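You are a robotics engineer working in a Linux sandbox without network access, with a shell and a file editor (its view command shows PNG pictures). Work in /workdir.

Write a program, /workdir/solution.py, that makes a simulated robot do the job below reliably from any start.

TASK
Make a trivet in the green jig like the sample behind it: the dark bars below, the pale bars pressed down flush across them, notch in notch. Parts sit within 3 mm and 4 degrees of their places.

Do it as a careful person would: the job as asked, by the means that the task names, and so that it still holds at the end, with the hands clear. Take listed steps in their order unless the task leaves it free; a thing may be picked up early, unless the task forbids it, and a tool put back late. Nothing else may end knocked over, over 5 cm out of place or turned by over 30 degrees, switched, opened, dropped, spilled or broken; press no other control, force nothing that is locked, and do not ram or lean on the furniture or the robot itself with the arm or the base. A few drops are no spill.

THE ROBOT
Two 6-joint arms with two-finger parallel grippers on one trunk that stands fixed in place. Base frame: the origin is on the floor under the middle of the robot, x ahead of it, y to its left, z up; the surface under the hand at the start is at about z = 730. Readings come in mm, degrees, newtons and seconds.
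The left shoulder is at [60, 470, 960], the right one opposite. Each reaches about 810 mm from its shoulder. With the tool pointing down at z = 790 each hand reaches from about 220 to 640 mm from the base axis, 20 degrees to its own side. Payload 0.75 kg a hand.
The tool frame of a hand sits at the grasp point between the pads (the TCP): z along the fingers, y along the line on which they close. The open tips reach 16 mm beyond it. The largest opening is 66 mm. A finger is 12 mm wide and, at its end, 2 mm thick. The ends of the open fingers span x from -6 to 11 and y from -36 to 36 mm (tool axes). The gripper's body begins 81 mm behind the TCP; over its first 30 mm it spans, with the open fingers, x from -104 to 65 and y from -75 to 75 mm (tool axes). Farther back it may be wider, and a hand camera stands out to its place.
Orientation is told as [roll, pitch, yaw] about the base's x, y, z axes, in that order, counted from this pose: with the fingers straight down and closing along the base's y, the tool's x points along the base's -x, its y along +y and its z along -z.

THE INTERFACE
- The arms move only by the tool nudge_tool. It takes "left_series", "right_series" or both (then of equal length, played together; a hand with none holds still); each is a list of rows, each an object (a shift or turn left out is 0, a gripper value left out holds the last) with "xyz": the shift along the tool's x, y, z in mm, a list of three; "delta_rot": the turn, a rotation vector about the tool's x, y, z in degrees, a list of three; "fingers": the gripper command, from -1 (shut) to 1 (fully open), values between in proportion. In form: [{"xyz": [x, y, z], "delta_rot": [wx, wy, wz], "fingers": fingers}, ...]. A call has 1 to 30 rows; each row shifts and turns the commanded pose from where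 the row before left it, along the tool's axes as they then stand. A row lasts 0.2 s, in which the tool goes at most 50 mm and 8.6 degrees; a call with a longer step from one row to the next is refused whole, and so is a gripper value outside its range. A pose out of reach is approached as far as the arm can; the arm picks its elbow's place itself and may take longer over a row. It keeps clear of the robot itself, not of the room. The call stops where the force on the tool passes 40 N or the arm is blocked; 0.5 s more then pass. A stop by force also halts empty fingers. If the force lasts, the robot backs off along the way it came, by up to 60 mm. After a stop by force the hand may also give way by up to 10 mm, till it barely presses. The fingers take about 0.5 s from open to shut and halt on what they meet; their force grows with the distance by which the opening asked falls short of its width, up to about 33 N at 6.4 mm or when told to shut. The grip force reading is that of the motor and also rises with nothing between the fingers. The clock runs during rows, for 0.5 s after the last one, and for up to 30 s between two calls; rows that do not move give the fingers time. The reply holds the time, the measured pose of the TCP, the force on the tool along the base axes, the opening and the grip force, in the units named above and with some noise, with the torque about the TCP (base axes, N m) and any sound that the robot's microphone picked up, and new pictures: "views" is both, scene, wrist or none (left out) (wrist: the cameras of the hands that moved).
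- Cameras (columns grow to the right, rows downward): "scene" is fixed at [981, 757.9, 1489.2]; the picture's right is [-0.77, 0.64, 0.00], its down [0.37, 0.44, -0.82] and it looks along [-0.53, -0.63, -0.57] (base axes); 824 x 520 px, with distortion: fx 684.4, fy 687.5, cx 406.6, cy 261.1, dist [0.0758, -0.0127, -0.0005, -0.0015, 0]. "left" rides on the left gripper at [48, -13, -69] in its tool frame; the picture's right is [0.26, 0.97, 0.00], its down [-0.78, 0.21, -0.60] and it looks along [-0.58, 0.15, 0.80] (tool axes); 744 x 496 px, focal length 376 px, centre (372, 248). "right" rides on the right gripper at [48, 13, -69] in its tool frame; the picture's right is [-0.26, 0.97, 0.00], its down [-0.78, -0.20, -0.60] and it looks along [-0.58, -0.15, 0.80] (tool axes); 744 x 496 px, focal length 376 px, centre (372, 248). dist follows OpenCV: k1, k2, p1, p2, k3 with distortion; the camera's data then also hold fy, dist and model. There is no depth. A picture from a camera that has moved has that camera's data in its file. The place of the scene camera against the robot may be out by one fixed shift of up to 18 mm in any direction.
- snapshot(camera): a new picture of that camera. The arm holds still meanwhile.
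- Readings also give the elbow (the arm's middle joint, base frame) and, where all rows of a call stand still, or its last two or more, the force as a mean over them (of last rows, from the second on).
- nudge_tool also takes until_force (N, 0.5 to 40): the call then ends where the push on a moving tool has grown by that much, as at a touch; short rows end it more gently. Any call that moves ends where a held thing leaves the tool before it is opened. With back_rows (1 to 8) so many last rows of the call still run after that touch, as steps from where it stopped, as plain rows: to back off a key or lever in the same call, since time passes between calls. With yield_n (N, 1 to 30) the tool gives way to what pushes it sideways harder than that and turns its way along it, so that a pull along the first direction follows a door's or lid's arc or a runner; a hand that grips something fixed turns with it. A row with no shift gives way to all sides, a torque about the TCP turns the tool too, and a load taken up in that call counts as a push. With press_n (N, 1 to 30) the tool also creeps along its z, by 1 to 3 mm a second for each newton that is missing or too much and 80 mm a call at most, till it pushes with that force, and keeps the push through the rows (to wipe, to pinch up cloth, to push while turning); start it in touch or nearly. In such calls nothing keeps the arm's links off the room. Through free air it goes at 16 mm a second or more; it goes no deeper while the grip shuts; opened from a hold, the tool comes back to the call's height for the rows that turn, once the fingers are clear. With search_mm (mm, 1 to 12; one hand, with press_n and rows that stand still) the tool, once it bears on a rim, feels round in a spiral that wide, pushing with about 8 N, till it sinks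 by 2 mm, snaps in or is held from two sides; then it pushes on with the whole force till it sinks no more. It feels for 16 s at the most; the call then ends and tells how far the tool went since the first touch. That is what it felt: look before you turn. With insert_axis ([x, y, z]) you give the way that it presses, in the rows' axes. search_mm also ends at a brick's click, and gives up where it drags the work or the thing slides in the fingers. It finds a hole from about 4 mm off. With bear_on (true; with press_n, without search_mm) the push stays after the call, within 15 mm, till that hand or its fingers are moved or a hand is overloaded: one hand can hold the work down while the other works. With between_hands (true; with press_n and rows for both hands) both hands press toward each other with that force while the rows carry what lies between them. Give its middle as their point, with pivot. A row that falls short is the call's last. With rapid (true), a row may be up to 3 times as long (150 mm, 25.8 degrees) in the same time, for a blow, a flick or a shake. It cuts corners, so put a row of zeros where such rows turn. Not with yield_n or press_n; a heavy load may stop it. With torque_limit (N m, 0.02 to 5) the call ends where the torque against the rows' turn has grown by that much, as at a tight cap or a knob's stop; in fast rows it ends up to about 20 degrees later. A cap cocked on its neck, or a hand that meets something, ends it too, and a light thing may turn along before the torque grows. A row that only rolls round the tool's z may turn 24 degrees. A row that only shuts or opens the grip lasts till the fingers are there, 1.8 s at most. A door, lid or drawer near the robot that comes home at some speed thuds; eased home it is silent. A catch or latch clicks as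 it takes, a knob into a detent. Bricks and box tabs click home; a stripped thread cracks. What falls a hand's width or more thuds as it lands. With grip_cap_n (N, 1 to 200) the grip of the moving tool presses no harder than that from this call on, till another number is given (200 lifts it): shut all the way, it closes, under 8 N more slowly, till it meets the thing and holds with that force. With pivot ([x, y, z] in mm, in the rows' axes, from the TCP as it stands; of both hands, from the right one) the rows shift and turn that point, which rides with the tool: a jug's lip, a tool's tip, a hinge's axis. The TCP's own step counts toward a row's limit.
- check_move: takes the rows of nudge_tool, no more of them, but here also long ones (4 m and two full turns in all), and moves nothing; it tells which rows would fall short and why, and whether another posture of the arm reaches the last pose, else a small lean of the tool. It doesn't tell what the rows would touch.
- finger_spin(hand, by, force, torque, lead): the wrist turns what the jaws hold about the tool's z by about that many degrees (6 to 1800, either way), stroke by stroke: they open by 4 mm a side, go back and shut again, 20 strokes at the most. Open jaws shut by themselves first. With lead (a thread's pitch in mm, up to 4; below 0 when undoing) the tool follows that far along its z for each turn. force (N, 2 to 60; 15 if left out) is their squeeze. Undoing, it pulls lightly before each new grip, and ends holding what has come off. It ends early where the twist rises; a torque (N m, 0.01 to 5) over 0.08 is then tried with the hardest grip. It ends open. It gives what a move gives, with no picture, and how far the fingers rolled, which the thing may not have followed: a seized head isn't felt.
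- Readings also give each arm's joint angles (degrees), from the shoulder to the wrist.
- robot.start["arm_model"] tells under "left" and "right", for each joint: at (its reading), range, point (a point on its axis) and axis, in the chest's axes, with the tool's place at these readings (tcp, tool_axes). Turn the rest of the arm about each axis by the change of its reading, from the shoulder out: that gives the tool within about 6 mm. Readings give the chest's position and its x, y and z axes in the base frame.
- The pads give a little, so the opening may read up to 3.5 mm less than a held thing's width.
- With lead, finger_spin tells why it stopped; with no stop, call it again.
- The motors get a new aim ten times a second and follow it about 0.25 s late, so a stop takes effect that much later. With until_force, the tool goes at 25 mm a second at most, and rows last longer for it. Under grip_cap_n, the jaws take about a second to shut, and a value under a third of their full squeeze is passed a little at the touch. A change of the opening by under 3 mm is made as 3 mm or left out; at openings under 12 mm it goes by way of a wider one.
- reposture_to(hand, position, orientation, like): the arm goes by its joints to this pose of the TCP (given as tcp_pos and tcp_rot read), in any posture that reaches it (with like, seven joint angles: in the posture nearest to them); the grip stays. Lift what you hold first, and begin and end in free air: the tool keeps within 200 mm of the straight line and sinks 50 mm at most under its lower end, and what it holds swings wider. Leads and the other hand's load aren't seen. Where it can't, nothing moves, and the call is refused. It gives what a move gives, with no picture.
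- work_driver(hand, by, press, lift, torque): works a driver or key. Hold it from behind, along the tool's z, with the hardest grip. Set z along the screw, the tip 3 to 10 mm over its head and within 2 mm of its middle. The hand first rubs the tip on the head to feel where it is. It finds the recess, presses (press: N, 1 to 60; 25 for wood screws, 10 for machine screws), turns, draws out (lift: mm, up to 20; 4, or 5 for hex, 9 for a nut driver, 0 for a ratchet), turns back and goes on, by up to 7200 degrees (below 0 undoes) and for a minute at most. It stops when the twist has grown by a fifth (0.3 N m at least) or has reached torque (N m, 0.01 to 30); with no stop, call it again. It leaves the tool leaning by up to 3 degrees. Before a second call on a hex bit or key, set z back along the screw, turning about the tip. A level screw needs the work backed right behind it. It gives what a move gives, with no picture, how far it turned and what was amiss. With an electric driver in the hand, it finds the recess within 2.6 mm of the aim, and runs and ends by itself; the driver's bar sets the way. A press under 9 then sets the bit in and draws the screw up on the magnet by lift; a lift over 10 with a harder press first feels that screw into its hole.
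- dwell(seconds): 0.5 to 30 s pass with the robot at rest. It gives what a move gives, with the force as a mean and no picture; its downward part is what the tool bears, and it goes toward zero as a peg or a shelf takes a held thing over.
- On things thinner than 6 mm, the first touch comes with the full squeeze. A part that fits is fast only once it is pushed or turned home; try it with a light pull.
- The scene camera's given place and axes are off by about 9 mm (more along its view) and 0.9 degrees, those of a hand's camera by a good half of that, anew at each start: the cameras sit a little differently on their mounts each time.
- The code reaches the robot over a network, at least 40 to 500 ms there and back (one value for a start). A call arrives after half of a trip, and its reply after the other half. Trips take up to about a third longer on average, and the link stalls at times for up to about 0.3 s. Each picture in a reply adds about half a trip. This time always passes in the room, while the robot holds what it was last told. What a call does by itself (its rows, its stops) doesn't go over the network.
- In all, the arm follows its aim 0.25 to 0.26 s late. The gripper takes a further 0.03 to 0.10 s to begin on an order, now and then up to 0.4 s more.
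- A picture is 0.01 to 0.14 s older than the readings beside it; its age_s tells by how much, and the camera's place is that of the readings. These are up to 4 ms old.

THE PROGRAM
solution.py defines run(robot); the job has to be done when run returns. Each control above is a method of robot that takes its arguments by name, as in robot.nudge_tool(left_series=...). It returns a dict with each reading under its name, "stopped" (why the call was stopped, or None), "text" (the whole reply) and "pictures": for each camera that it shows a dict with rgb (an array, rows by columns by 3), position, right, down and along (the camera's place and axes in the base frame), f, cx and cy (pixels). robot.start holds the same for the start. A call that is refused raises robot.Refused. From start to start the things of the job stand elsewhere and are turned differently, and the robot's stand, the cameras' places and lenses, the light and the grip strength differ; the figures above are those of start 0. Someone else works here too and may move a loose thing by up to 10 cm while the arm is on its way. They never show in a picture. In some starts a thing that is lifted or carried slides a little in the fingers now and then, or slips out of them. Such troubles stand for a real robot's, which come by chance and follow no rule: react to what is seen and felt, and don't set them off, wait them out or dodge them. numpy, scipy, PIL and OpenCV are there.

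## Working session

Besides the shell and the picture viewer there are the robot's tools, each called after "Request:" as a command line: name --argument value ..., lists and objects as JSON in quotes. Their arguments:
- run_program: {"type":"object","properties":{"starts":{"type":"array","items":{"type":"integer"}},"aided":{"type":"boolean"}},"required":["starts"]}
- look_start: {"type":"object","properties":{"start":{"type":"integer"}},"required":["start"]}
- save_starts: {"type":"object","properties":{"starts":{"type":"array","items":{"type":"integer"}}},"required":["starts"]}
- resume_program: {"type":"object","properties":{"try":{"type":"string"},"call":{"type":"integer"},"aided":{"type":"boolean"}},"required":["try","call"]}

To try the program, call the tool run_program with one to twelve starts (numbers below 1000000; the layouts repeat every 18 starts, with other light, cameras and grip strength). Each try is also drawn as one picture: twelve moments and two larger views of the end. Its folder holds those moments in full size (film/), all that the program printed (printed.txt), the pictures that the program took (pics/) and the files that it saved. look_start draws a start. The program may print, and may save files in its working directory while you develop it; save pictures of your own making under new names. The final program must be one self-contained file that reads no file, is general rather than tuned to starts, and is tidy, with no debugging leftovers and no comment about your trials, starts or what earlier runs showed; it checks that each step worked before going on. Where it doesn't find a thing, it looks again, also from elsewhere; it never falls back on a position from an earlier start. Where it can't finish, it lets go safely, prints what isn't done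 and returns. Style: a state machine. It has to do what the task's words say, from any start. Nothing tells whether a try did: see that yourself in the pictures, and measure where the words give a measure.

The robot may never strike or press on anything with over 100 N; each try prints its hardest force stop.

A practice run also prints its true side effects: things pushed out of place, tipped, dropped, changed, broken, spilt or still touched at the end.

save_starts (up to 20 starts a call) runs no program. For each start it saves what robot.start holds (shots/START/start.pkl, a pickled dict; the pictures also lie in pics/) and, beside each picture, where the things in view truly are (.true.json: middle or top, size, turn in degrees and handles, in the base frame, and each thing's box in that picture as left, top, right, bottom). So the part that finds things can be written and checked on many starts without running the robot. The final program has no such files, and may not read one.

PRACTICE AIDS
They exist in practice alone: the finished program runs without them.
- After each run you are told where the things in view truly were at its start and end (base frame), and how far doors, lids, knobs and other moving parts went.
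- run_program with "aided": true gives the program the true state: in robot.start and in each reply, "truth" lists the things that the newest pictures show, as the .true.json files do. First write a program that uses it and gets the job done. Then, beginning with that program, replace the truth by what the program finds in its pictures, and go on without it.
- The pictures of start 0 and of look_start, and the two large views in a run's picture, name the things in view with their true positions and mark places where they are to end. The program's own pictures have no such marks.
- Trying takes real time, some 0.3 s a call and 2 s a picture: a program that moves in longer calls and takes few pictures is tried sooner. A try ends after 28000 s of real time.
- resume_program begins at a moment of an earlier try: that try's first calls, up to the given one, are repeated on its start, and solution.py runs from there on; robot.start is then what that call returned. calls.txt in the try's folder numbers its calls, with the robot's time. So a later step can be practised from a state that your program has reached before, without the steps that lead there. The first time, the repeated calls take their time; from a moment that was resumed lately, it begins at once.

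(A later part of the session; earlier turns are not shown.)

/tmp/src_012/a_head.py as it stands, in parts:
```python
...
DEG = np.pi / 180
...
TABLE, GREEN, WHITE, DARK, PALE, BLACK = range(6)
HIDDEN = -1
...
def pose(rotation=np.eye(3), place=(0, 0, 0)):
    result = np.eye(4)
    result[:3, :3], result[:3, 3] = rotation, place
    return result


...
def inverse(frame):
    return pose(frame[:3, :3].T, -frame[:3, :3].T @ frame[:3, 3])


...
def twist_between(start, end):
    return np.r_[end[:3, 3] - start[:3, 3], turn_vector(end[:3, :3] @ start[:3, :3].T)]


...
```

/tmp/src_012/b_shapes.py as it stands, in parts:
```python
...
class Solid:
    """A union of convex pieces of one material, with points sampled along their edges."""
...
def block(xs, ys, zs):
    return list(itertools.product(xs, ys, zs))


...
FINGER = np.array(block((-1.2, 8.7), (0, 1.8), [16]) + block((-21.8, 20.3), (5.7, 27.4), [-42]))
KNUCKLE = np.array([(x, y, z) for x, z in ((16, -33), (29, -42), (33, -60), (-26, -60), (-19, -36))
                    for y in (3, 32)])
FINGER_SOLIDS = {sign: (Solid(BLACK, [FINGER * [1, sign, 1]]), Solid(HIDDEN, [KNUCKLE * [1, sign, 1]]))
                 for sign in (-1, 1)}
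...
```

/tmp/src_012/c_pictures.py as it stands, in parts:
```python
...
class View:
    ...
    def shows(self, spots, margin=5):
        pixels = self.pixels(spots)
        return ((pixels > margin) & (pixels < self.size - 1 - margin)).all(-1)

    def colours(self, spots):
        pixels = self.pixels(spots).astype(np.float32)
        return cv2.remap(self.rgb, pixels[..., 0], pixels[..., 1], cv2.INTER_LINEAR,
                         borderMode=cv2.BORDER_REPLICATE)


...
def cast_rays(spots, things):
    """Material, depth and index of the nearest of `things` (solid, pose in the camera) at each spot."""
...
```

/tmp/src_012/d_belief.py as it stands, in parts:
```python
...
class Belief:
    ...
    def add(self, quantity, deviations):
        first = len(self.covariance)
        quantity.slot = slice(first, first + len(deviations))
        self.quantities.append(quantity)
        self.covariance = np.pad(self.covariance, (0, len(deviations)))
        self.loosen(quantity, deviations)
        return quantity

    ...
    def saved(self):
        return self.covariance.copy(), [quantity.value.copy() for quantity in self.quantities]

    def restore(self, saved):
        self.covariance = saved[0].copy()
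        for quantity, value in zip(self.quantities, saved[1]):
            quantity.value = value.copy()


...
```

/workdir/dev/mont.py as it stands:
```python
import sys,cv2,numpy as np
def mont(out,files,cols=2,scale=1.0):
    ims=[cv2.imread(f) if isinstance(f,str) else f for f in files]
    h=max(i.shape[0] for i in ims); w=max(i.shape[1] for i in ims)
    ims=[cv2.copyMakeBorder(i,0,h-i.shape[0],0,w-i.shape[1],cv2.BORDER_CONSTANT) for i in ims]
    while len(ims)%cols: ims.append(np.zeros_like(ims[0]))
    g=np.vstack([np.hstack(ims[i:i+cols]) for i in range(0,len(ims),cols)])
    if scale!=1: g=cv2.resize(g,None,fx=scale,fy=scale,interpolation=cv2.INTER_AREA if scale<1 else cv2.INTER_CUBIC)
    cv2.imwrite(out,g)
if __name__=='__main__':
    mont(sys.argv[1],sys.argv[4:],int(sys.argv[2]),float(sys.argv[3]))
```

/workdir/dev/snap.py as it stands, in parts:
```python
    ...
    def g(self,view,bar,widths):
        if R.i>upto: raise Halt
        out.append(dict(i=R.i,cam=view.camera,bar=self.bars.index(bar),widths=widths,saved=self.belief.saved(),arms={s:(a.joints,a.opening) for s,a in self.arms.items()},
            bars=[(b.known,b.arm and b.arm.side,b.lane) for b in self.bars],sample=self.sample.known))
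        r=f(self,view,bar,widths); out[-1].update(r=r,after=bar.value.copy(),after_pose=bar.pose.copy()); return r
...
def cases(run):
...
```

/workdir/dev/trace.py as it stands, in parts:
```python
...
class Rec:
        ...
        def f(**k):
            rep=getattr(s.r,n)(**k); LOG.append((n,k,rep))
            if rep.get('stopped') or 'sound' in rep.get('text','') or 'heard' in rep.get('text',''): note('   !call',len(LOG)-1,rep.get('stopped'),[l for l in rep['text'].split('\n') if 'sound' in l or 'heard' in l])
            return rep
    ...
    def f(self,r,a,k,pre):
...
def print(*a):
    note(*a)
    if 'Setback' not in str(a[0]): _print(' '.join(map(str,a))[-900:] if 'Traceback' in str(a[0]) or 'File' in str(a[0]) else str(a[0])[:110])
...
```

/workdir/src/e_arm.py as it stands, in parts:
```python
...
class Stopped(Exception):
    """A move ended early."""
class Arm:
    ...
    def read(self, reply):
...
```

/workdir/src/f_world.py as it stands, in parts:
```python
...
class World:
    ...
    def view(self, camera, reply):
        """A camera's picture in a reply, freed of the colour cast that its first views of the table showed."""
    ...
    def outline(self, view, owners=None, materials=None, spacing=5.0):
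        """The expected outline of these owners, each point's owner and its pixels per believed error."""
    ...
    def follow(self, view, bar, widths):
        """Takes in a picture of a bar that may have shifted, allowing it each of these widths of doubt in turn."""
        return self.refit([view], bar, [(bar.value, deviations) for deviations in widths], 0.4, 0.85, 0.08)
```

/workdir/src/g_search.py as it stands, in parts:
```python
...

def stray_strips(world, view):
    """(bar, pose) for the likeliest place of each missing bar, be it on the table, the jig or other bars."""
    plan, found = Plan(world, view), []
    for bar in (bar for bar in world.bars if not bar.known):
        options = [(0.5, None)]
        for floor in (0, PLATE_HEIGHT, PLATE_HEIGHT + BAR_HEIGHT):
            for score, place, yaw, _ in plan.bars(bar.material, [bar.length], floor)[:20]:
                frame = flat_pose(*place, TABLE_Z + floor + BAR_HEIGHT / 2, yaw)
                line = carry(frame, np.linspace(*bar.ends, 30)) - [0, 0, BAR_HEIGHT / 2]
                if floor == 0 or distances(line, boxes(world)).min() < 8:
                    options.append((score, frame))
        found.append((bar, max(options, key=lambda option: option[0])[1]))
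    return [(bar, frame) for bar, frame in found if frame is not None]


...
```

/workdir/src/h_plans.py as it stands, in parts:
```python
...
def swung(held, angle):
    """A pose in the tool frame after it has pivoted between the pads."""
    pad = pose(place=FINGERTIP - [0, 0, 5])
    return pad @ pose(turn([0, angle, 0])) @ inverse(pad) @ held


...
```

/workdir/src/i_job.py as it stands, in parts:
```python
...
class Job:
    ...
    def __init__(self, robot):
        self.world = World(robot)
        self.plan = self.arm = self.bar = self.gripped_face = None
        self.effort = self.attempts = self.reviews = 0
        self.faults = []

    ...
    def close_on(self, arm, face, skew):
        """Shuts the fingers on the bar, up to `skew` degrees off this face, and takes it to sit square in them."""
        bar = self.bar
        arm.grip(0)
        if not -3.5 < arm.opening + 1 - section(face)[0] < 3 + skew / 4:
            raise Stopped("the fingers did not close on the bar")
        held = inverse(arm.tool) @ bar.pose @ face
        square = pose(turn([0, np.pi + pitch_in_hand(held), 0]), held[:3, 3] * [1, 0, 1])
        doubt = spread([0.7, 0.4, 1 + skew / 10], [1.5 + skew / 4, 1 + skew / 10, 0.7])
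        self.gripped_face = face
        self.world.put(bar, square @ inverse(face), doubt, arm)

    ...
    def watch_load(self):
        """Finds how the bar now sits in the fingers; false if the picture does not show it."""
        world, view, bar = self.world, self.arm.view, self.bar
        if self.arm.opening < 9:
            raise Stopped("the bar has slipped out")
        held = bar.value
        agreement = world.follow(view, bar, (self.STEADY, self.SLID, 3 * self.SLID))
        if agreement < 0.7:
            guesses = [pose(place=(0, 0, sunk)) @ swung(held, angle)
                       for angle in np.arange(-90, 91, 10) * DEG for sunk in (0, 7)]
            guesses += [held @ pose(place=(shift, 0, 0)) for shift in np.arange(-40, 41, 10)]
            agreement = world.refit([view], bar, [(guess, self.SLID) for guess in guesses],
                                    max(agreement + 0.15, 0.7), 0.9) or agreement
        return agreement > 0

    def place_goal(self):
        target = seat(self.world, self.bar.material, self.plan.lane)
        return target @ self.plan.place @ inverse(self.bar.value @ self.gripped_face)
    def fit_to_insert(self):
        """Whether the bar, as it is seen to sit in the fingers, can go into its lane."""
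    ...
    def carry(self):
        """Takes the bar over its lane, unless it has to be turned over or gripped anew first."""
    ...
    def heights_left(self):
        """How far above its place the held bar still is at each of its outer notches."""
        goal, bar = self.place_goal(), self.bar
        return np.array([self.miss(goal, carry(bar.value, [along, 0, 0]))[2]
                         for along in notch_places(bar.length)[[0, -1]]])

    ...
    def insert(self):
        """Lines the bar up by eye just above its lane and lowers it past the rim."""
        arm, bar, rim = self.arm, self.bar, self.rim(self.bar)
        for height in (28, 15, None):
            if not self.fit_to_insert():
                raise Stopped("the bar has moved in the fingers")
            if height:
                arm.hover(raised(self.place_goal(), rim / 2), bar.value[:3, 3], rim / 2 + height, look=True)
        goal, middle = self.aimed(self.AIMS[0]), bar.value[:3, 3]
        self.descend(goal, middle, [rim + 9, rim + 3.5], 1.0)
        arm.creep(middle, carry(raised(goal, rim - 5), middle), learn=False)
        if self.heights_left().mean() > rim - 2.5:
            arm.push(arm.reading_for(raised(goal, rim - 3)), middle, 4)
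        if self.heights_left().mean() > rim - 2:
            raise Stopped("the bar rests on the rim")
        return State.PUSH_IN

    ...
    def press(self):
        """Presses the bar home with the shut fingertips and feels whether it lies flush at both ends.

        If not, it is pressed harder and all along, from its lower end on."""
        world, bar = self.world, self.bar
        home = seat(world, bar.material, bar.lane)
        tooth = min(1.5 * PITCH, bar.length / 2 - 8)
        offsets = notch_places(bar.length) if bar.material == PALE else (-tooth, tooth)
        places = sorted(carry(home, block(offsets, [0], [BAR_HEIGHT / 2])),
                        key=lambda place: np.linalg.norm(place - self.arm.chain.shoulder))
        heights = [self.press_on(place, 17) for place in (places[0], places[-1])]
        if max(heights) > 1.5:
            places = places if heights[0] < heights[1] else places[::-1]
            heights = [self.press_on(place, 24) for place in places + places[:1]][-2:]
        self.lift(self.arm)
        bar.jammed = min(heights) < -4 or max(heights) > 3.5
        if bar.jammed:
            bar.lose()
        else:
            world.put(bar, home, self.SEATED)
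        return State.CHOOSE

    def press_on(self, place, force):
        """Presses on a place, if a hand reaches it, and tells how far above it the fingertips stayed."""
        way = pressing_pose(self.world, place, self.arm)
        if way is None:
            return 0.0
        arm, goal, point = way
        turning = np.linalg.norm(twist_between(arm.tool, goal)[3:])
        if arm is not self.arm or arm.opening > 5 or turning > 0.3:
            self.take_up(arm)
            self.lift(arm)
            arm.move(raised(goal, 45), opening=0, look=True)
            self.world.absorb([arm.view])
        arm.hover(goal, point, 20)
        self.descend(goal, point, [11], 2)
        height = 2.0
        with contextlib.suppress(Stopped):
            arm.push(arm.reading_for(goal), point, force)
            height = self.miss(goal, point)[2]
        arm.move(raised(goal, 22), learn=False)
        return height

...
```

View /workdir/pics/m.png

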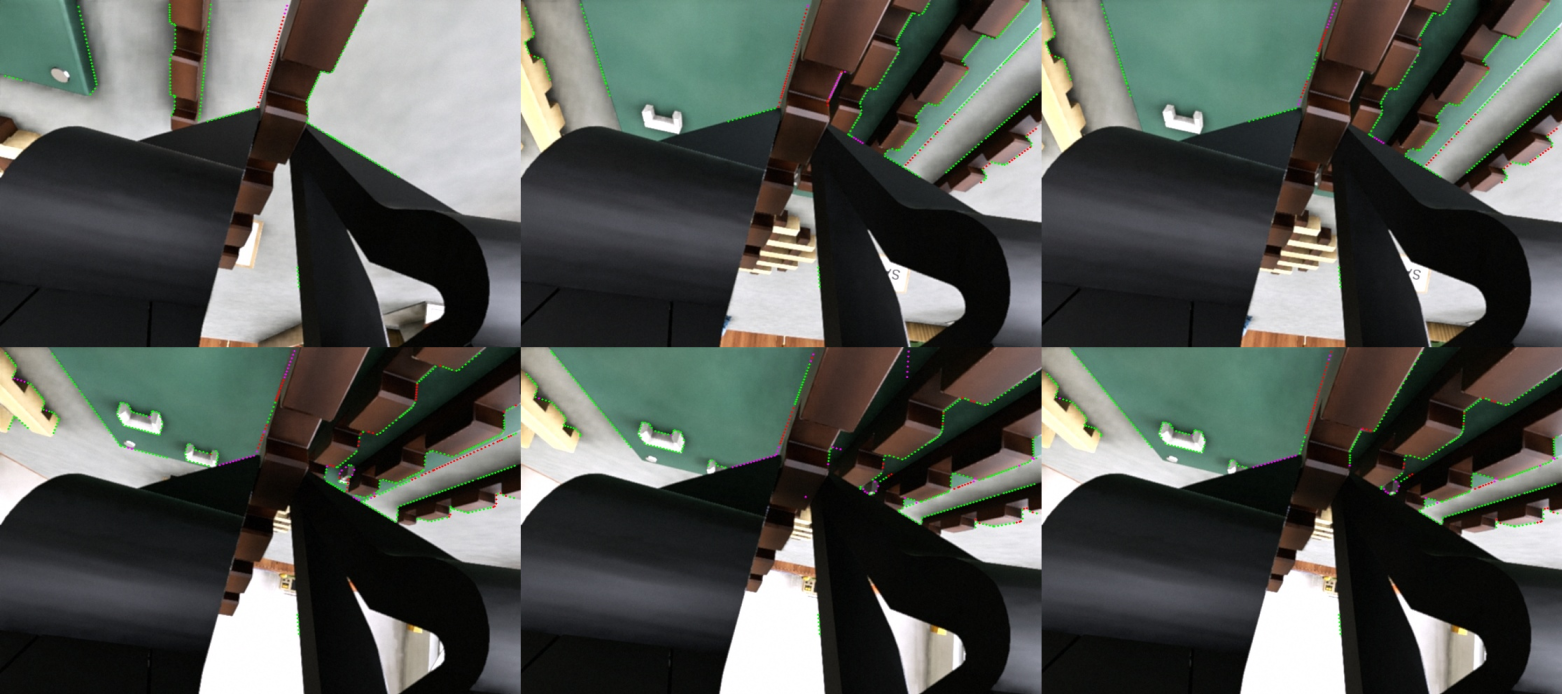

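```bash
cd /workdir; cat dev/snap.py; cat dev/dbg.py; ls /tmp/sn_* | head -30
```

```text
"""Snapshots of (world, bar, widths) before each follow() of a replayed run, for trying new code on."""
from lib import *
import types, multiprocessing as mp, os
def work(a):
    run,upto=a
    LOG,_=load_log(run); src=open(f'/workdir/runs/{run}/solution.py').read().split('def draw(w,view')[0]
    m=types.ModuleType('old'); sys.modules['old']=m; exec(src,m.__dict__); m.print=lambda *a:None
    out=[]; R=Replay(LOG); f=m.World.follow
    def g(self,view,bar,widths):
        if R.i>upto: raise Halt
        out.append(dict(i=R.i,cam=view.camera,bar=self.bars.index(bar),widths=widths,saved=self.belief.saved(),arms={s:(a.joints,a.opening) for s,a in self.arms.items()},
            bars=[(b.known,b.arm and b.arm.side,b.lane) for b in self.bars],sample=self.sample.known))
        r=f(self,view,bar,widths); out[-1].update(r=r,after=bar.value.copy(),after_pose=bar.pose.copy()); return r
    m.World.follow=g
    try: m.Job(R).run()
    except Halt: pass
    pickle.dump(out,open(f'/tmp/sn_{run}.pkl','wb')); return run,len(out)
def cases(run):
    LOG,_=load_log(run); w=World(Fake(LOG[0][2])); w.jig.known=True; done=0
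    for s in pickle.load(open(f'/tmp/sn_{run}.pkl','rb')):
        for n,k,r in LOG[done+1:s['i']]:
            for c in r.get('pictures',{}):
                if len(w.tints[c])<5: w.view(c,r)
        done=s['i']; w.belief.restore(s['saved']); w.sample.known=s['sample']
        for side,(j,o) in s['arms'].items(): w.arms[side].joints,w.arms[side].opening=j,o
        for b,(k,a,l) in zip(w.bars,s['bars']): b.known,b.arm,b.lane=k,a and w.arms[a],l
        i=max(i for i in range(s['i']+1) if s['cam'] in LOG[i][2].get('pictures',{}))
        yield s,w,w.view(s['cam'],LOG[i][2]),w.bars[s['bar']]
if __name__=='__main__':
    with mp.Pool(2) as p:
        for r in p.imap_unordered(work,[(a.split(':')[0],int(a.split(':')[1])) for a in sys.argv[1:]]): print(r,flush=True)
def draw(w,view,scale=1):
    im=cv2.resize(view.rgb[:,:,::-1].astype(np.uint8),None,fx=scale,fy=scale,interpolation=cv2.INTER_CUBIC)
    o,c,_=w.outline(view); off,q=o.seek(3)
    uv=(view.pixels(o.points[:,:2]/o.points[:,2:])+0.5)*scale-0.5
    for p,d,c in zip(uv,off,q):
        cv2.circle(im,tuple(int(x) for x in p*16),14,(255,0,255) if c==0 else (0,255,0) if abs(d)<1.3 else (0,0,255),-1,cv2.LINE_AA,4)
    return im
def nm(o): return getattr(o,'name',None) and o.name[0]+o.name[5:8] or getattr(o,'side','jig')
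def sup(w,view): return ' '.join(f'{nm(o)}:{a}/{b}' for o,(a,b) in sorted(support(w,view).items(),key=lambda t:nm(t[0])))
TRACE=[]
def colstats(w,v):
    things,own=w.things(v.camera)
    g=np.stack(np.meshgrid(np.arange(-1,1,2/v.focal),np.arange(-.66,.66,2/v.focal)),-1)
    m,d,i=cast_rays(g.reshape(-1,2),things); m=m.reshape(g.shape[:2]); col=v.colours(g); sh=v.shows(g)
    near=cv2.dilate(np.isin(m,(DARK,PALE)).astype(np.uint8),np.ones((9,9)))>0
    line=''
    for k,n in ((TABLE,'T'),(PALE,'P'),(DARK,'D'),(GREEN,'G'),(WHITE,'W'),(BLACK,'B')):
        mk=(cv2.erode((m==k).astype(np.uint8),np.ones((3,3)))>0)&sh
        if k==TABLE: mk&=near
        c=col[mk]; o=np.argsort(c[:,1]); c=c[o]
        if len(c)>30: line+=' '+n+'|'.join(','.join(map(str,np.median(c[int(len(c)*a):int(len(c)*b)],0).astype(int))) for a,b in ((0,.15),(.4,.6),(.85,1)))+' %.2f'%likeness(c)[:,k].mean()
    return line

def support(w, view, owners=None):
    outline, carriers, _ = w.outline(view, owners)
    offset, quality = outline.seek(3)
    met = (quality > 0) & (np.abs(offset) < 1.3)
    return {owner: (int(met[carriers == owner].sum()), int((carriers == owner).sum())) for owner in set(carriers)}
/tmp/sn_010_start38.pkl
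/tmp/sn_010_start39.pkl
/tmp/sn_010_start40.pkl
/tmp/sn_010_start43.pkl
/tmp/sn_010_start47.pkl
/tmp/sn_010_start49.pkl
/tmp/sn_010_start50.pkl
/tmp/sn_010_start51.pkl
```

```bash
cd /workdir; time dev/py dev/snap.py 013_start110:110 013_start102:235 013_start101:200 013_start105:140; cat > dev/k1.py <<'EOF'
from snap import *
def masks(w,v):
    things,own=w.things(v); ys,xs=np.mgrid[0:496,0:744]; g=(np.stack([xs,ys],-1)-v.centre)/v.scale
    m,d,i=cast_rays(g.reshape(-1,2),things); return m.reshape(496,744),i.reshape(496,744)
out=[]
for run,ii in (('013_start110',(79,)),('013_start102',(192,)),('013_start101',(167,))):
    for s,w,v,b in cases(run):
        if b.arm and ii[0]-1<=s['i']<=ii[0]+1:
            m,i=masks(w,v); im=(np.clip(v.rgb/255,0,1)**0.6*255)[:,:,::-1].astype(np.uint8).copy()
            for k,c in ((HIDDEN,(0,0,255)),(BLACK,(255,128,0)),(DARK,(0,255,0))):
                cs,_=cv2.findContours((m==k).astype(np.uint8),cv2.RETR_LIST,cv2.CHAIN_APPROX_NONE); cv2.drawContours(im,cs,-1,c,1)
            cv2.imwrite(f'/workdir/pics/k{len(out)}.png',im[:,150:600]); out.append(f'/workdir/pics/k{len(out)}.png'); print(run,s['i'],s['cam']); break
mont('/workdir/pics/m.png',out,3,1.2)
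EOF
dev/py dev/k1.py
```

```text
('013_start110', 23)
('013_start102', 48)
('013_start101', 44)
('013_start105', 28)
013_start110 79 left
013_start102 192 right
013_start101 166 right
real	1m21.271s
user	2m30.854s
sys	0m2.100s
```

View /workdir/pics/m.png

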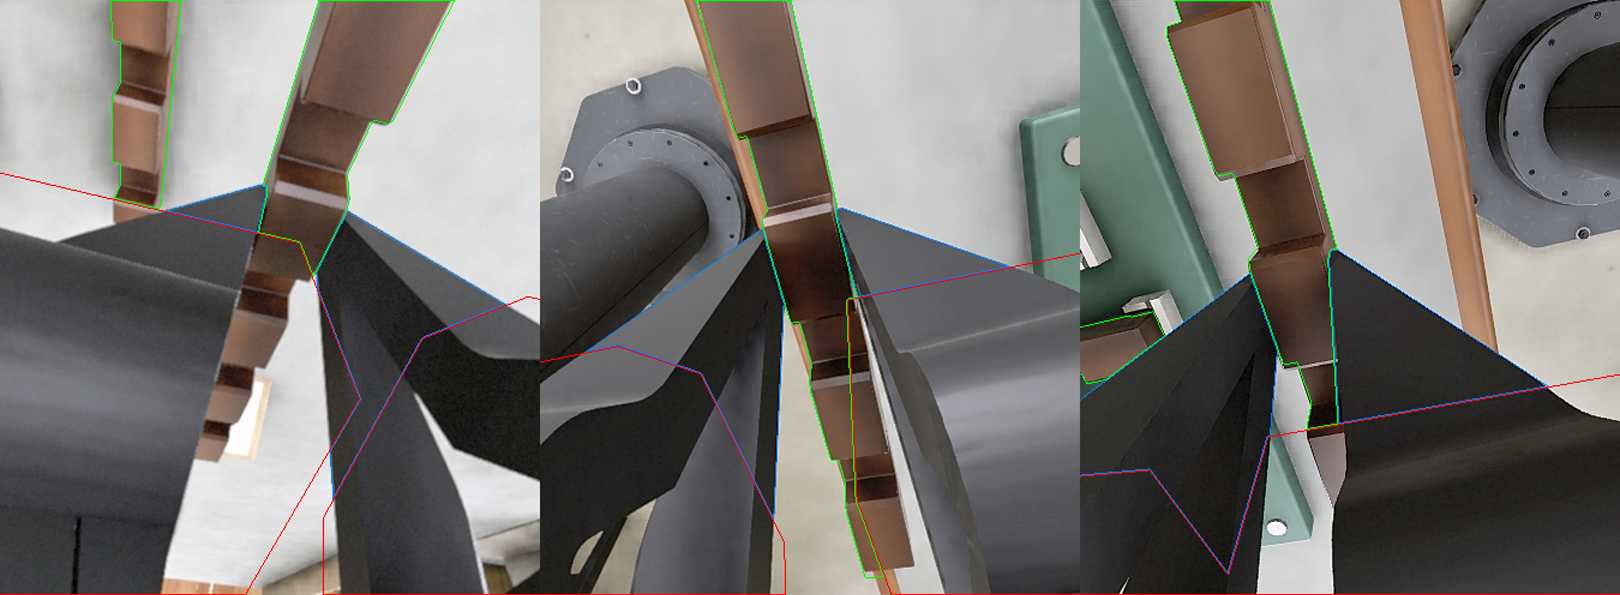

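```bash
cd /workdir; cat > dev/k2.py <<'EOF'
from snap import *
import lib
def masks(w,v):
    things,own=w.things(v); ys,xs=np.mgrid[0:496,0:744]; g=(np.stack([xs,ys],-1)-v.centre)/v.scale
    m,d,i=cast_rays(g.reshape(-1,2),things); return m.reshape(496,744),i.reshape(496,744)
K=np.array([(x,y,z) for x,z,inner in eval(sys.argv[1]) for y in (inner,32)])
for sign in (-1,1): FINGER_SOLIDS[sign]=(FINGER_SOLIDS[sign][0],Solid(HIDDEN,[K*[1,sign,1]]))
out=[]
for run in ('013_start110','013_start102','013_start101','013_start105','010_start39','010_start47'):
    seen=set()
    for s,w,v,b in cases(run):
        if b.arm and s['cam'] not in seen and s['i']>30:
            seen.add(s['cam'])
            m,i=masks(w,v); im=(np.clip(v.rgb/255,0,1)**0.6*255)[:,:,::-1].astype(np.uint8).copy()
            for k,c in ((HIDDEN,(0,0,255)),):
                cs,_=cv2.findContours((m==k).astype(np.uint8),cv2.RETR_LIST,cv2.CHAIN_APPROX_NONE); cv2.drawContours(im,cs,-1,c,2)
            cv2.imwrite(f'/workdir/pics/k{len(out)}.png',im[130:,230:520]); out.append(f'/workdir/pics/k{len(out)}.png'); print(run,s['i'],s['cam'],w.arms[s['cam']].camera.value[:3,3])
            if len(seen)==2: break
mont('/workdir/pics/m.png',out,6,0.9)
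EOF
dev/py dev/k2.py "((16,-33,4.5),(29,-42,5.3),(33,-60,5.5),(-26,-60,5.5),(-19,-36,4.5))"
```

```text
013_start110 49 left [ 44.45 -15.98 -70.85]
013_start102 52 left [ 45.25  -7.19 -70.6 ]
013_start102 86 right [ 49.56  12.04 -69.35]
013_start101 53 left [ 51.95 -15.97 -71.55]
013_start101 85 right [ 51.4   20.43 -60.11]
013_start105 52 left [ 48.92 -15.14 -79.29]
013_start105 115 right [ 46.98  15.1  -70.64]
010_start39 38 left [ 49.83 -16.28 -69.05]
010_start39 95 right [ 53.77   6.36 -68.66]
010_start47 49 left [ 58.93  -7.66 -77.53]
010_start47 71 right [ 46.92  11.67 -65.53]
```

View /workdir/pics/m.png

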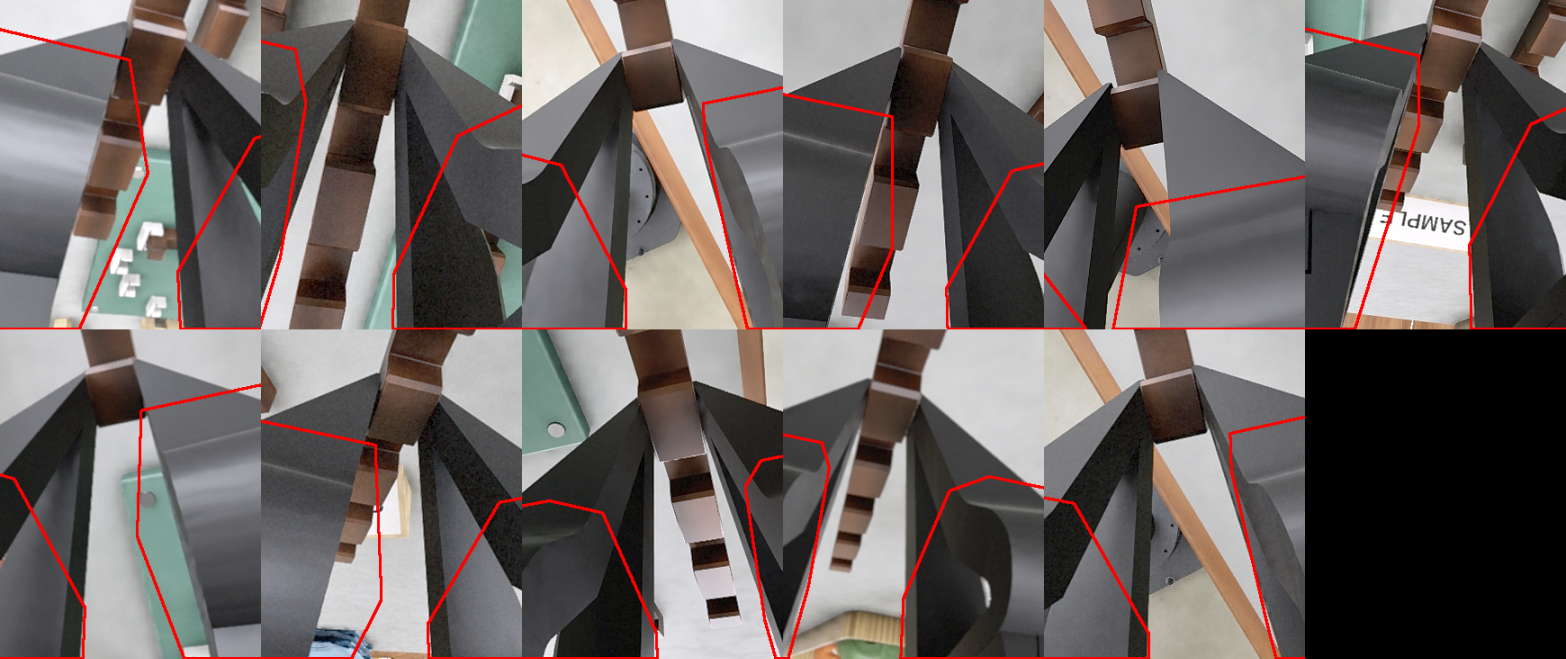

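```bash
cd /workdir; dev/py dev/k2.py "((16,-33,5.2),(29,-42,6.6),(33,-60,8.2),(-26,-60,6.5),(-19,-36,5))" >/dev/null
```

```text
(no output)
```

View /workdir/pics/m.png

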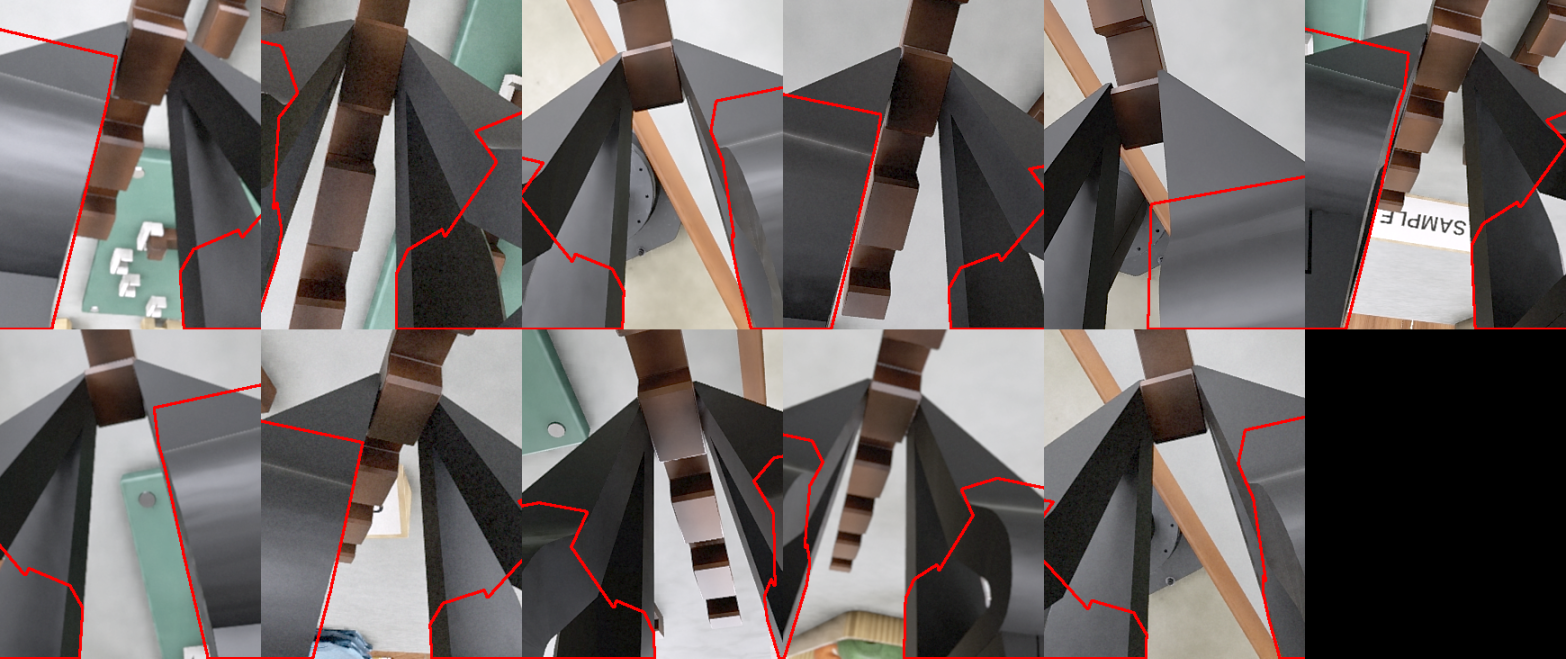

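```bash
cd /workdir; python3 - <<'EOF'
def sub(f,a,b):
    s=open(f).read(); assert s.count(a)==1,(f,a,s.count(a)); open(f,'w').write(s.replace(a,b))
sub('src/b_shapes.py','''KNUCKLE = np.array([(x, y, z) for x, z in ((16, -33), (29, -42), (33, -60), (-26, -60), (-19, -36))
                    for y in (3, 32)])''','''KNUCKLE = np.array([(x, side, z) for x, y, z in ((16, 5, -33), (29, 6.4, -42), (33, 8, -60), (-26, 6.5, -60),
                                                 (-19, 5, -36)) for side in (y, 32)])''')
EOF
cat > dev/k3.py <<'EOF'
from snap import *
OLD=np.array([(x, y, z) for x, z in ((16, -33), (29, -42), (33, -60), (-26, -60), (-19, -36)) for y in (3, 32)])
def use(K):
    for sign in (-1,1): FINGER_SOLIDS[sign]=(FINGER_SOLIDS[sign][0],Solid(HIDDEN,[K*[1,sign,1]]))
def work(run):
    rows=[]
    for s,w,v,b in cases(run):
        if not b.arm or b.arm.side!=s['cam'] or b.material!=DARK: continue
        if run=='010_start50' : continue
        sv=w.belief.saved(); row=[]
        for K in (OLD,KNUCKLE):
            use(K); w.belief.restore(sv); v0=b.value
            r=w.follow(v,b,s['widths']); n=len(w.outline(v,[b],spacing=2.5)[0].points)
            d=twist_between(v0,b.value); row+=[r,n,d[0],d[2],d[4]/DEG,d[5]/DEG]
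        rows.append((run,s['i'],row))
    return rows
if __name__=='__main__':
    runs=[f[8:-4] for f in sorted(glob.glob('/tmp/sn_01*.pkl'))]
    with mp.Pool(2) as p: R=sum(p.map(work,runs,1),[])
    A=np.array([r[2] for r in R]); print(len(A),'mean ag',A[:,[0,6]].mean(0),'<0.7',(A[:,[0,6]]<0.7).sum(0),'<0.8',(A[:,[0,6]]<0.8).sum(0),'points',A[:,[1,7]].mean(0))
    for r in R:
        if min(r[2][0],r[2][6])<0.7 or np.abs(np.array(r[2][2:6])-r[2][8:]).max()>1.2: print(r[0],r[1],np.array(r[2]).round(2))
EOF
time dev/py dev/k3.py
```

```text
220 mean ag [0.89 0.9 ] <0.7 [7 7] <0.8 [19 15] points [139.24 173.31]
010_start39 116 [  0.87 129.    -0.01  -0.11  -0.36   0.07   0.92 191.     0.93   0.93   1.98  -0.32]
010_start40 91 [ 0.75 64.   -0.   -0.2  -0.44 -0.05  0.66 76.    0.02 -0.26 -0.34 -0.04]
010_start40 92 [  0.85  84.    -0.27   0.66  -1.33   0.     0.88 107.    -0.46   0.08  -3.23  -0.55]
010_start40 93 [  0.77  83.     0.03  -0.08  -0.02  -0.01   0.86 117.    -0.02  -0.85  -1.99  -0.6 ]
010_start47 131 [  0.68 171.     0.01  -0.09   0.02   0.     0.72 260.     0.01  -0.1    0.02   0.01]
010_start51 58 [  0.77 185.     0.76   1.01  -1.11   0.48   0.9  225.    -1.46   0.3    0.39   0.2 ]
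013_start101 54 [  0.89 114.     0.05  -0.07   0.    -0.     0.94 204.    -0.15   0.17   1.33  -0.28]
013_start101 55 [  0.89 115.     0.04  -0.05   0.01  -0.     0.93 204.    -0.15   0.14   1.4   -0.3 ]
013_start101 56 [  0.89 115.     0.03  -0.03   0.01   0.     0.93 204.    -0.13   0.12   1.44  -0.31]
013_start101 117 [  0.91 116.     0.07  -0.14  -0.07   0.06   0.93 182.     0.18   0.18   1.25  -0.13]
013_start101 118 [  0.92 116.     0.05  -0.08  -0.03   0.02   0.95 182.     0.26  -0.02   1.57  -0.25]
013_start101 119 [  0.93 116.     0.03  -0.04   0.     0.01   0.96 182.     0.32  -0.15   1.74  -0.3 ]
013_start101 167 [ 0.58 63.    0.   -0.01 -0.01  0.02  0.58 63.    0.   -0.01 -0.01  0.02]
013_start102 192 [  0.64 179.     0.1   -1.12   0.59  -0.75   0.65 272.     0.13  -0.7    1.52  -0.65]
013_start105 119 [  0.63  94.     0.02  -0.04   0.    -0.04   0.69 106.     0.31  -0.63   1.26  -0.07]
013_start110 22 [  0.87  75.     0.03   1.44   1.17  -0.02   0.86 152.    -0.08  -0.1   -0.4    0.19]
013_start110 50 [  0.84  76.     0.08   0.21   0.58  -0.04   0.86 156.     0.43   1.55   2.81  -0.12]
013_start110 51 [  0.84  76.     0.05   0.01   0.39  -0.07   0.86 157.     0.32   1.31   2.32  -0.06]
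013_start110 80 [ 0.45 51.    0.   -0.    0.   -0.    0.55 73.   -0.01  0.06 -0.06  0.22]
013_start110 81 [ 0.68 51.    0.    0.   -0.    0.    0.57 59.   -0.    0.   -0.   -0.  ]
013_start110 82 [ 0.55 68.    2.   -0.63 -0.51 -0.01  0.44 69.    0.07  0.02  0.06 -0.01]
real	1m3.494s
user	1m56.531s
sys	0m1.402s
```

```bash
cd /workdir; cat > dev/k4.py <<'EOF'
from snap import *
def steps(view,spots):
    light=np.log(view.colours(spots).sum(-1)+30).mean(1)
    return np.abs(light[4:]-light[:-4])
def spots_of(w,view,bar,value):
    eye=inverse(w.cameras[view.camera].value)@value
    pts=carry(eye,block(np.arange(-bar.length/2,bar.length/2,0.2),(-3,0,3),[4])).reshape(-1,3,3)
    spots=pts[...,:2]/np.maximum(pts[...,2:],1)
    ok=(view.shows(spots)&(cast_rays(spots.reshape(-1,2),w.things(view)[0])[0]==bar.material).reshape(-1,3)).all(1)
    return spots,ok
def work(run):
    rows=[]; prev=None
    for s,w,v,b in cases(run):
        if not b.arm or b.arm.side!=s['cam']: prev=None; continue
        if prev is not None and b.material==DARK and run!='010_start50':
            sp,ok=spots_of(w,v,b,b.value); ok=ok[4:]&ok[:-4]
            a=steps(v,sp)[ok]; c=lambda x: np.corrcoef(a,x[ok])[0,1]
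            neg=[c(steps(prev,spots_of(w,v,b,T)[0])) for T in (b.value@pose(place=(2,0,0)),swung(b.value,6*DEG),swung(b.value,-20*DEG))]
            d=twist_between(b.value,s['after'])
            rows.append((run,s['i'],[c(steps(prev,sp)),*neg,s['r'],np.linalg.norm(d[:3]),d[4]/DEG,ok.sum()]))
        prev=v
    return rows
if __name__=='__main__':
    runs=[f[8:-4] for f in sorted(glob.glob('/tmp/sn_01*.pkl'))]
    with mp.Pool(2) as p: R=sum(p.map(work,runs,1),[])
    A=np.array([r[2] for r in R]); print(len(A)); print(np.percentile(A[:,:4],[0,5,25,50,75,95,100],axis=0))
    for r in R:
        if r[2][0]<0.7 or r[2][4]<0.72 or r[2][5]>1: print(r[0],r[1],np.array(r[2]).round(2))
EOF
time dev/py dev/k4.py
```

```text
161
[[ 0.16 -0.07 -0.1  -0.08]
 [ 0.59 -0.03  0.   -0.04]
 [ 0.89  0.03  0.12  0.01]
 [ 0.97  0.09  0.21  0.08]
 [ 0.99  0.19  0.33  0.16]
 [ 0.99  0.29  0.58  0.39]
 [ 1.    0.36  0.87  0.6 ]]
010_start38 22 [  0.99   0.03   0.17   0.02   0.78   1.27  -2.37 795.  ]
010_start38 39 [  0.91   0.03   0.46   0.27   0.78   2.06  -0.45 616.  ]
010_start38 40 [  0.98   0.03   0.4    0.4    0.68   0.04  -0.11 616.  ]
010_start38 60 [  0.99   0.03   0.17   0.08   0.69   1.21  -3.47 856.  ]
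010_start38 80 [  0.9    0.26   0.3   -0.04   0.91   2.18   1.3  628.  ]
010_start39 20 [  0.93   0.03   0.28   0.33   0.74   1.65  -0.18 541.  ]
010_start39 96 [  0.59   0.     0.06   0.05   0.95   0.13   0.03 801.  ]
010_start40 73 [  0.99   0.1    0.87   0.23   0.65   0.02  -0.12 299.  ]
010_start40 91 [  0.84   0.34   0.79   0.14   0.85   1.55  -3.47 331.  ]
010_start40 92 [  0.99   0.34   0.77   0.6    0.72   0.79  -1.73 293.  ]
010_start40 93 [  0.99   0.34   0.68   0.39   0.61   0.12  -0.21 290.  ]
010_start43 46 [  0.96  -0.04   0.34   0.02   0.69   0.43   0.27 790.  ]
010_start47 74 [  0.9    0.12   0.08   0.01   0.62   0.06   0.61 292.  ]
010_start47 75 [  0.93   0.09   0.     0.07   0.64   0.08   0.65 292.  ]
010_start47 93 [  0.81   0.36   0.22   0.05   0.94   1.44   0.93 573.  ]
010_start47 94 [  0.97   0.13   0.28   0.01   0.9    1.09   0.58 569.  ]
010_start47 112 [  0.29   0.19   0.29  -0.02   0.96   1.92   2.45 816.  ]
010_start47 131 [  0.98   0.1    0.16   0.15   0.67   0.09   0.01 691.  ]
010_start49 65 [  1.     0.09   0.2   -0.03   0.72   0.02  -0.05 295.  ]
010_start49 101 [  0.26   0.24   0.14   0.09   0.86   0.2    0.29 294.  ]
010_start51 22 [  0.28  -0.07  -0.04   0.03   0.9    2.19   2.19 616.  ]
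010_start51 101 [  0.95   0.09   0.32   0.39   0.93   1.79   0.81 792.  ]
010_start51 119 [  0.57   0.01   0.08  -0.03   0.95   0.16  -0.03 768.  ]
013_start101 87 [  0.69   0.07   0.15   0.05   0.94   0.04  -0.05 320.  ]
013_start101 167 [  0.67   0.12   0.35   0.42   0.58   0.01  -0.01 296.  ]
013_start102 88 [  0.68   0.1    0.07   0.17   0.88   0.1    0.02 298.  ]
013_start102 135 [  0.54   0.11   0.23   0.07   0.92   0.06  -0.01 731.  ]
013_start102 194 [  0.53   0.23   0.33   0.03   0.85   3.92  -2.15 675.  ]
013_start105 117 [  0.63   0.21   0.3    0.     0.88   0.05   0.02 267.  ]
013_start105 119 [  0.97   0.11   0.17   0.06   0.63   0.04   0.   267.  ]
013_start110 22 [  0.99   0.14   0.17   0.05   0.87   1.44   1.17 762.  ]
013_start110 50 [  0.35   0.     0.03   0.3    0.84   0.23   0.58 600.  ]
013_start110 80 [  0.98   0.01   0.12   0.04   0.45   0.     0.   506.  ]
013_start110 81 [  0.86  -0.    -0.1    0.18   0.68   0.    -0.   444.  ]
013_start110 82 [  0.16  -0.01  -0.01   0.09   0.55   2.1   -0.51 445.  ]
real	0m12.234s
user	0m21.645s
sys	0m1.367s
```

```bash
cd /workdir; python3 - <<'EOF'
def sub(f,a,b):
    s=open(f).read(); assert s.count(a)==1,(f,a,s.count(a)); open(f,'w').write(s.replace(a,b))
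g='src/g_search.py'
sub(g,'''def stray_strips(''','''def looks_the_same(world, view, earlier, bar):
    """Whether a held bar shows its notches just where an earlier picture by the same hand did."""
    line = block(np.arange(-bar.length / 2, bar.length / 2, 0.2), (-3, 0, 3), [4])
    points = carry(inverse(world.eye(view)) @ bar.pose, line)
    spots = points[:, :2] / np.maximum(points[:, 2:], 1.0)
    shown = view.shows(spots) & (cast_rays(spots, world.things(view)[0])[0] == bar.material)
    shown = shown.reshape(-1, 3).all(1)
    light = np.array([np.log(picture.colours(spots.reshape(-1, 3, 2)).sum(2) + 30).mean(1)
                      for picture in (view, earlier)])
    steps = np.abs(light[:, 4:] - light[:, :-4])[:, shown[4:] & shown[:-4]]
    return steps.size > 200 and steps.max(1).min() > 0.1 and np.corrcoef(steps)[0, 1] > 0.7


def stray_strips(''')
j='src/i_job.py'
sub(j,"self.plan = self.arm = self.bar = self.gripped_face = None","self.plan = self.arm = self.bar = self.gripped_face = self.clear_look = None")
sub(j,"        self.gripped_face = face\n","        self.gripped_face, self.clear_look = face, None\n")
sub(j,'''        held = bar.value
        agreement = world.follow(view, bar, (self.STEADY, self.SLID, 3 * self.SLID))
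        if agreement < 0.7:
''','''        held, steady = bar.value, self.clear_look and looks_the_same(world, view, self.clear_look, bar)
        agreement = world.follow(view, bar, [self.STEADY, self.SLID] + [3 * self.SLID] * (not steady))
        if agreement < 0.7 and not steady:
''')
sub(j,'''0.9) or agreement
        return agreement > 0
''','''0.9) or agreement
        if agreement > 0.75:
            self.clear_look = view
        return agreement > 0
''')
sub(j,'''            if not self.fit_to_insert():
                raise Stopped("the bar has moved in the fingers")
            if height:''','''            if not self.fit_to_insert() or not height and np.ptp(self.heights_left()) > 10:
                raise Stopped("the bar has moved in the fingers")
            if height:''')
sub(j,'''        heights = [self.press_on(place, 17) for place in (places[0], places[-1])]
        if max(heights) > 1.5:
            places = places if heights[0] < heights[1] else places[::-1]
            heights = [self.press_on(place, 24) for place in places + places[:1]][-2:]
''','''        heights = [self.press_on(places[end], 17) for end in (0, -1)]
        if max(heights) > 1.5:
            for place in places if heights[0] < heights[1] else places[::-1]:
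                self.press_on(place, 24)
            heights = [self.press_on(places[end], 17) for end in (0, -1)]
''')
sub(j,"        height = 2.0\n","        height = np.inf\n")
EOF
cat > dev/k5.py <<'EOF'
from snap import *
def work(run):
    rows=[]; prev=None
    for s,w,v,b in cases(run):
        if not b.arm or b.arm.side!=s['cam']: prev=None; continue
        if prev is not None and run!='010_start50': rows.append((b.material,bool(looks_the_same(w,v,prev,b))))
        prev=v
    return rows
if __name__=='__main__':
    runs=[f[8:-4] for f in sorted(glob.glob('/tmp/sn_01*.pkl'))]
    with mp.Pool(2) as p: R=sum(p.map(work,runs,1),[])
    from collections import Counter; print(Counter(R))
EOF
dev/py dev/k5.py; dev/mk
```

```text
Counter({(3, True): 148, (3, False): 13, (4, False): 4})
```

```bash
cd /workdir; ls; wc -l src/*.py solution.py; ls runs | tail -20
```

```text
__pycache__
dev
pics
runs
shots
solution.py
src
start0
   101 src/a_head.py
   100 src/b_shapes.py
   185 src/c_pictures.py
    84 src/d_belief.py
   272 src/e_arm.py
   161 src/f_world.py
   212 src/g_search.py
   294 src/h_plans.py
   539 src/i_job.py
  2080 solution.py
  4028 total
010_start51
010_start52
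012_start50
012_start61
012_start62
012_start63
012_start65
012_start8
013_start100
013_start101
013_start102
013_start103
013_start104
013_start105
013_start106
013_start107
013_start108
013_start109
013_start110
013_start111
```

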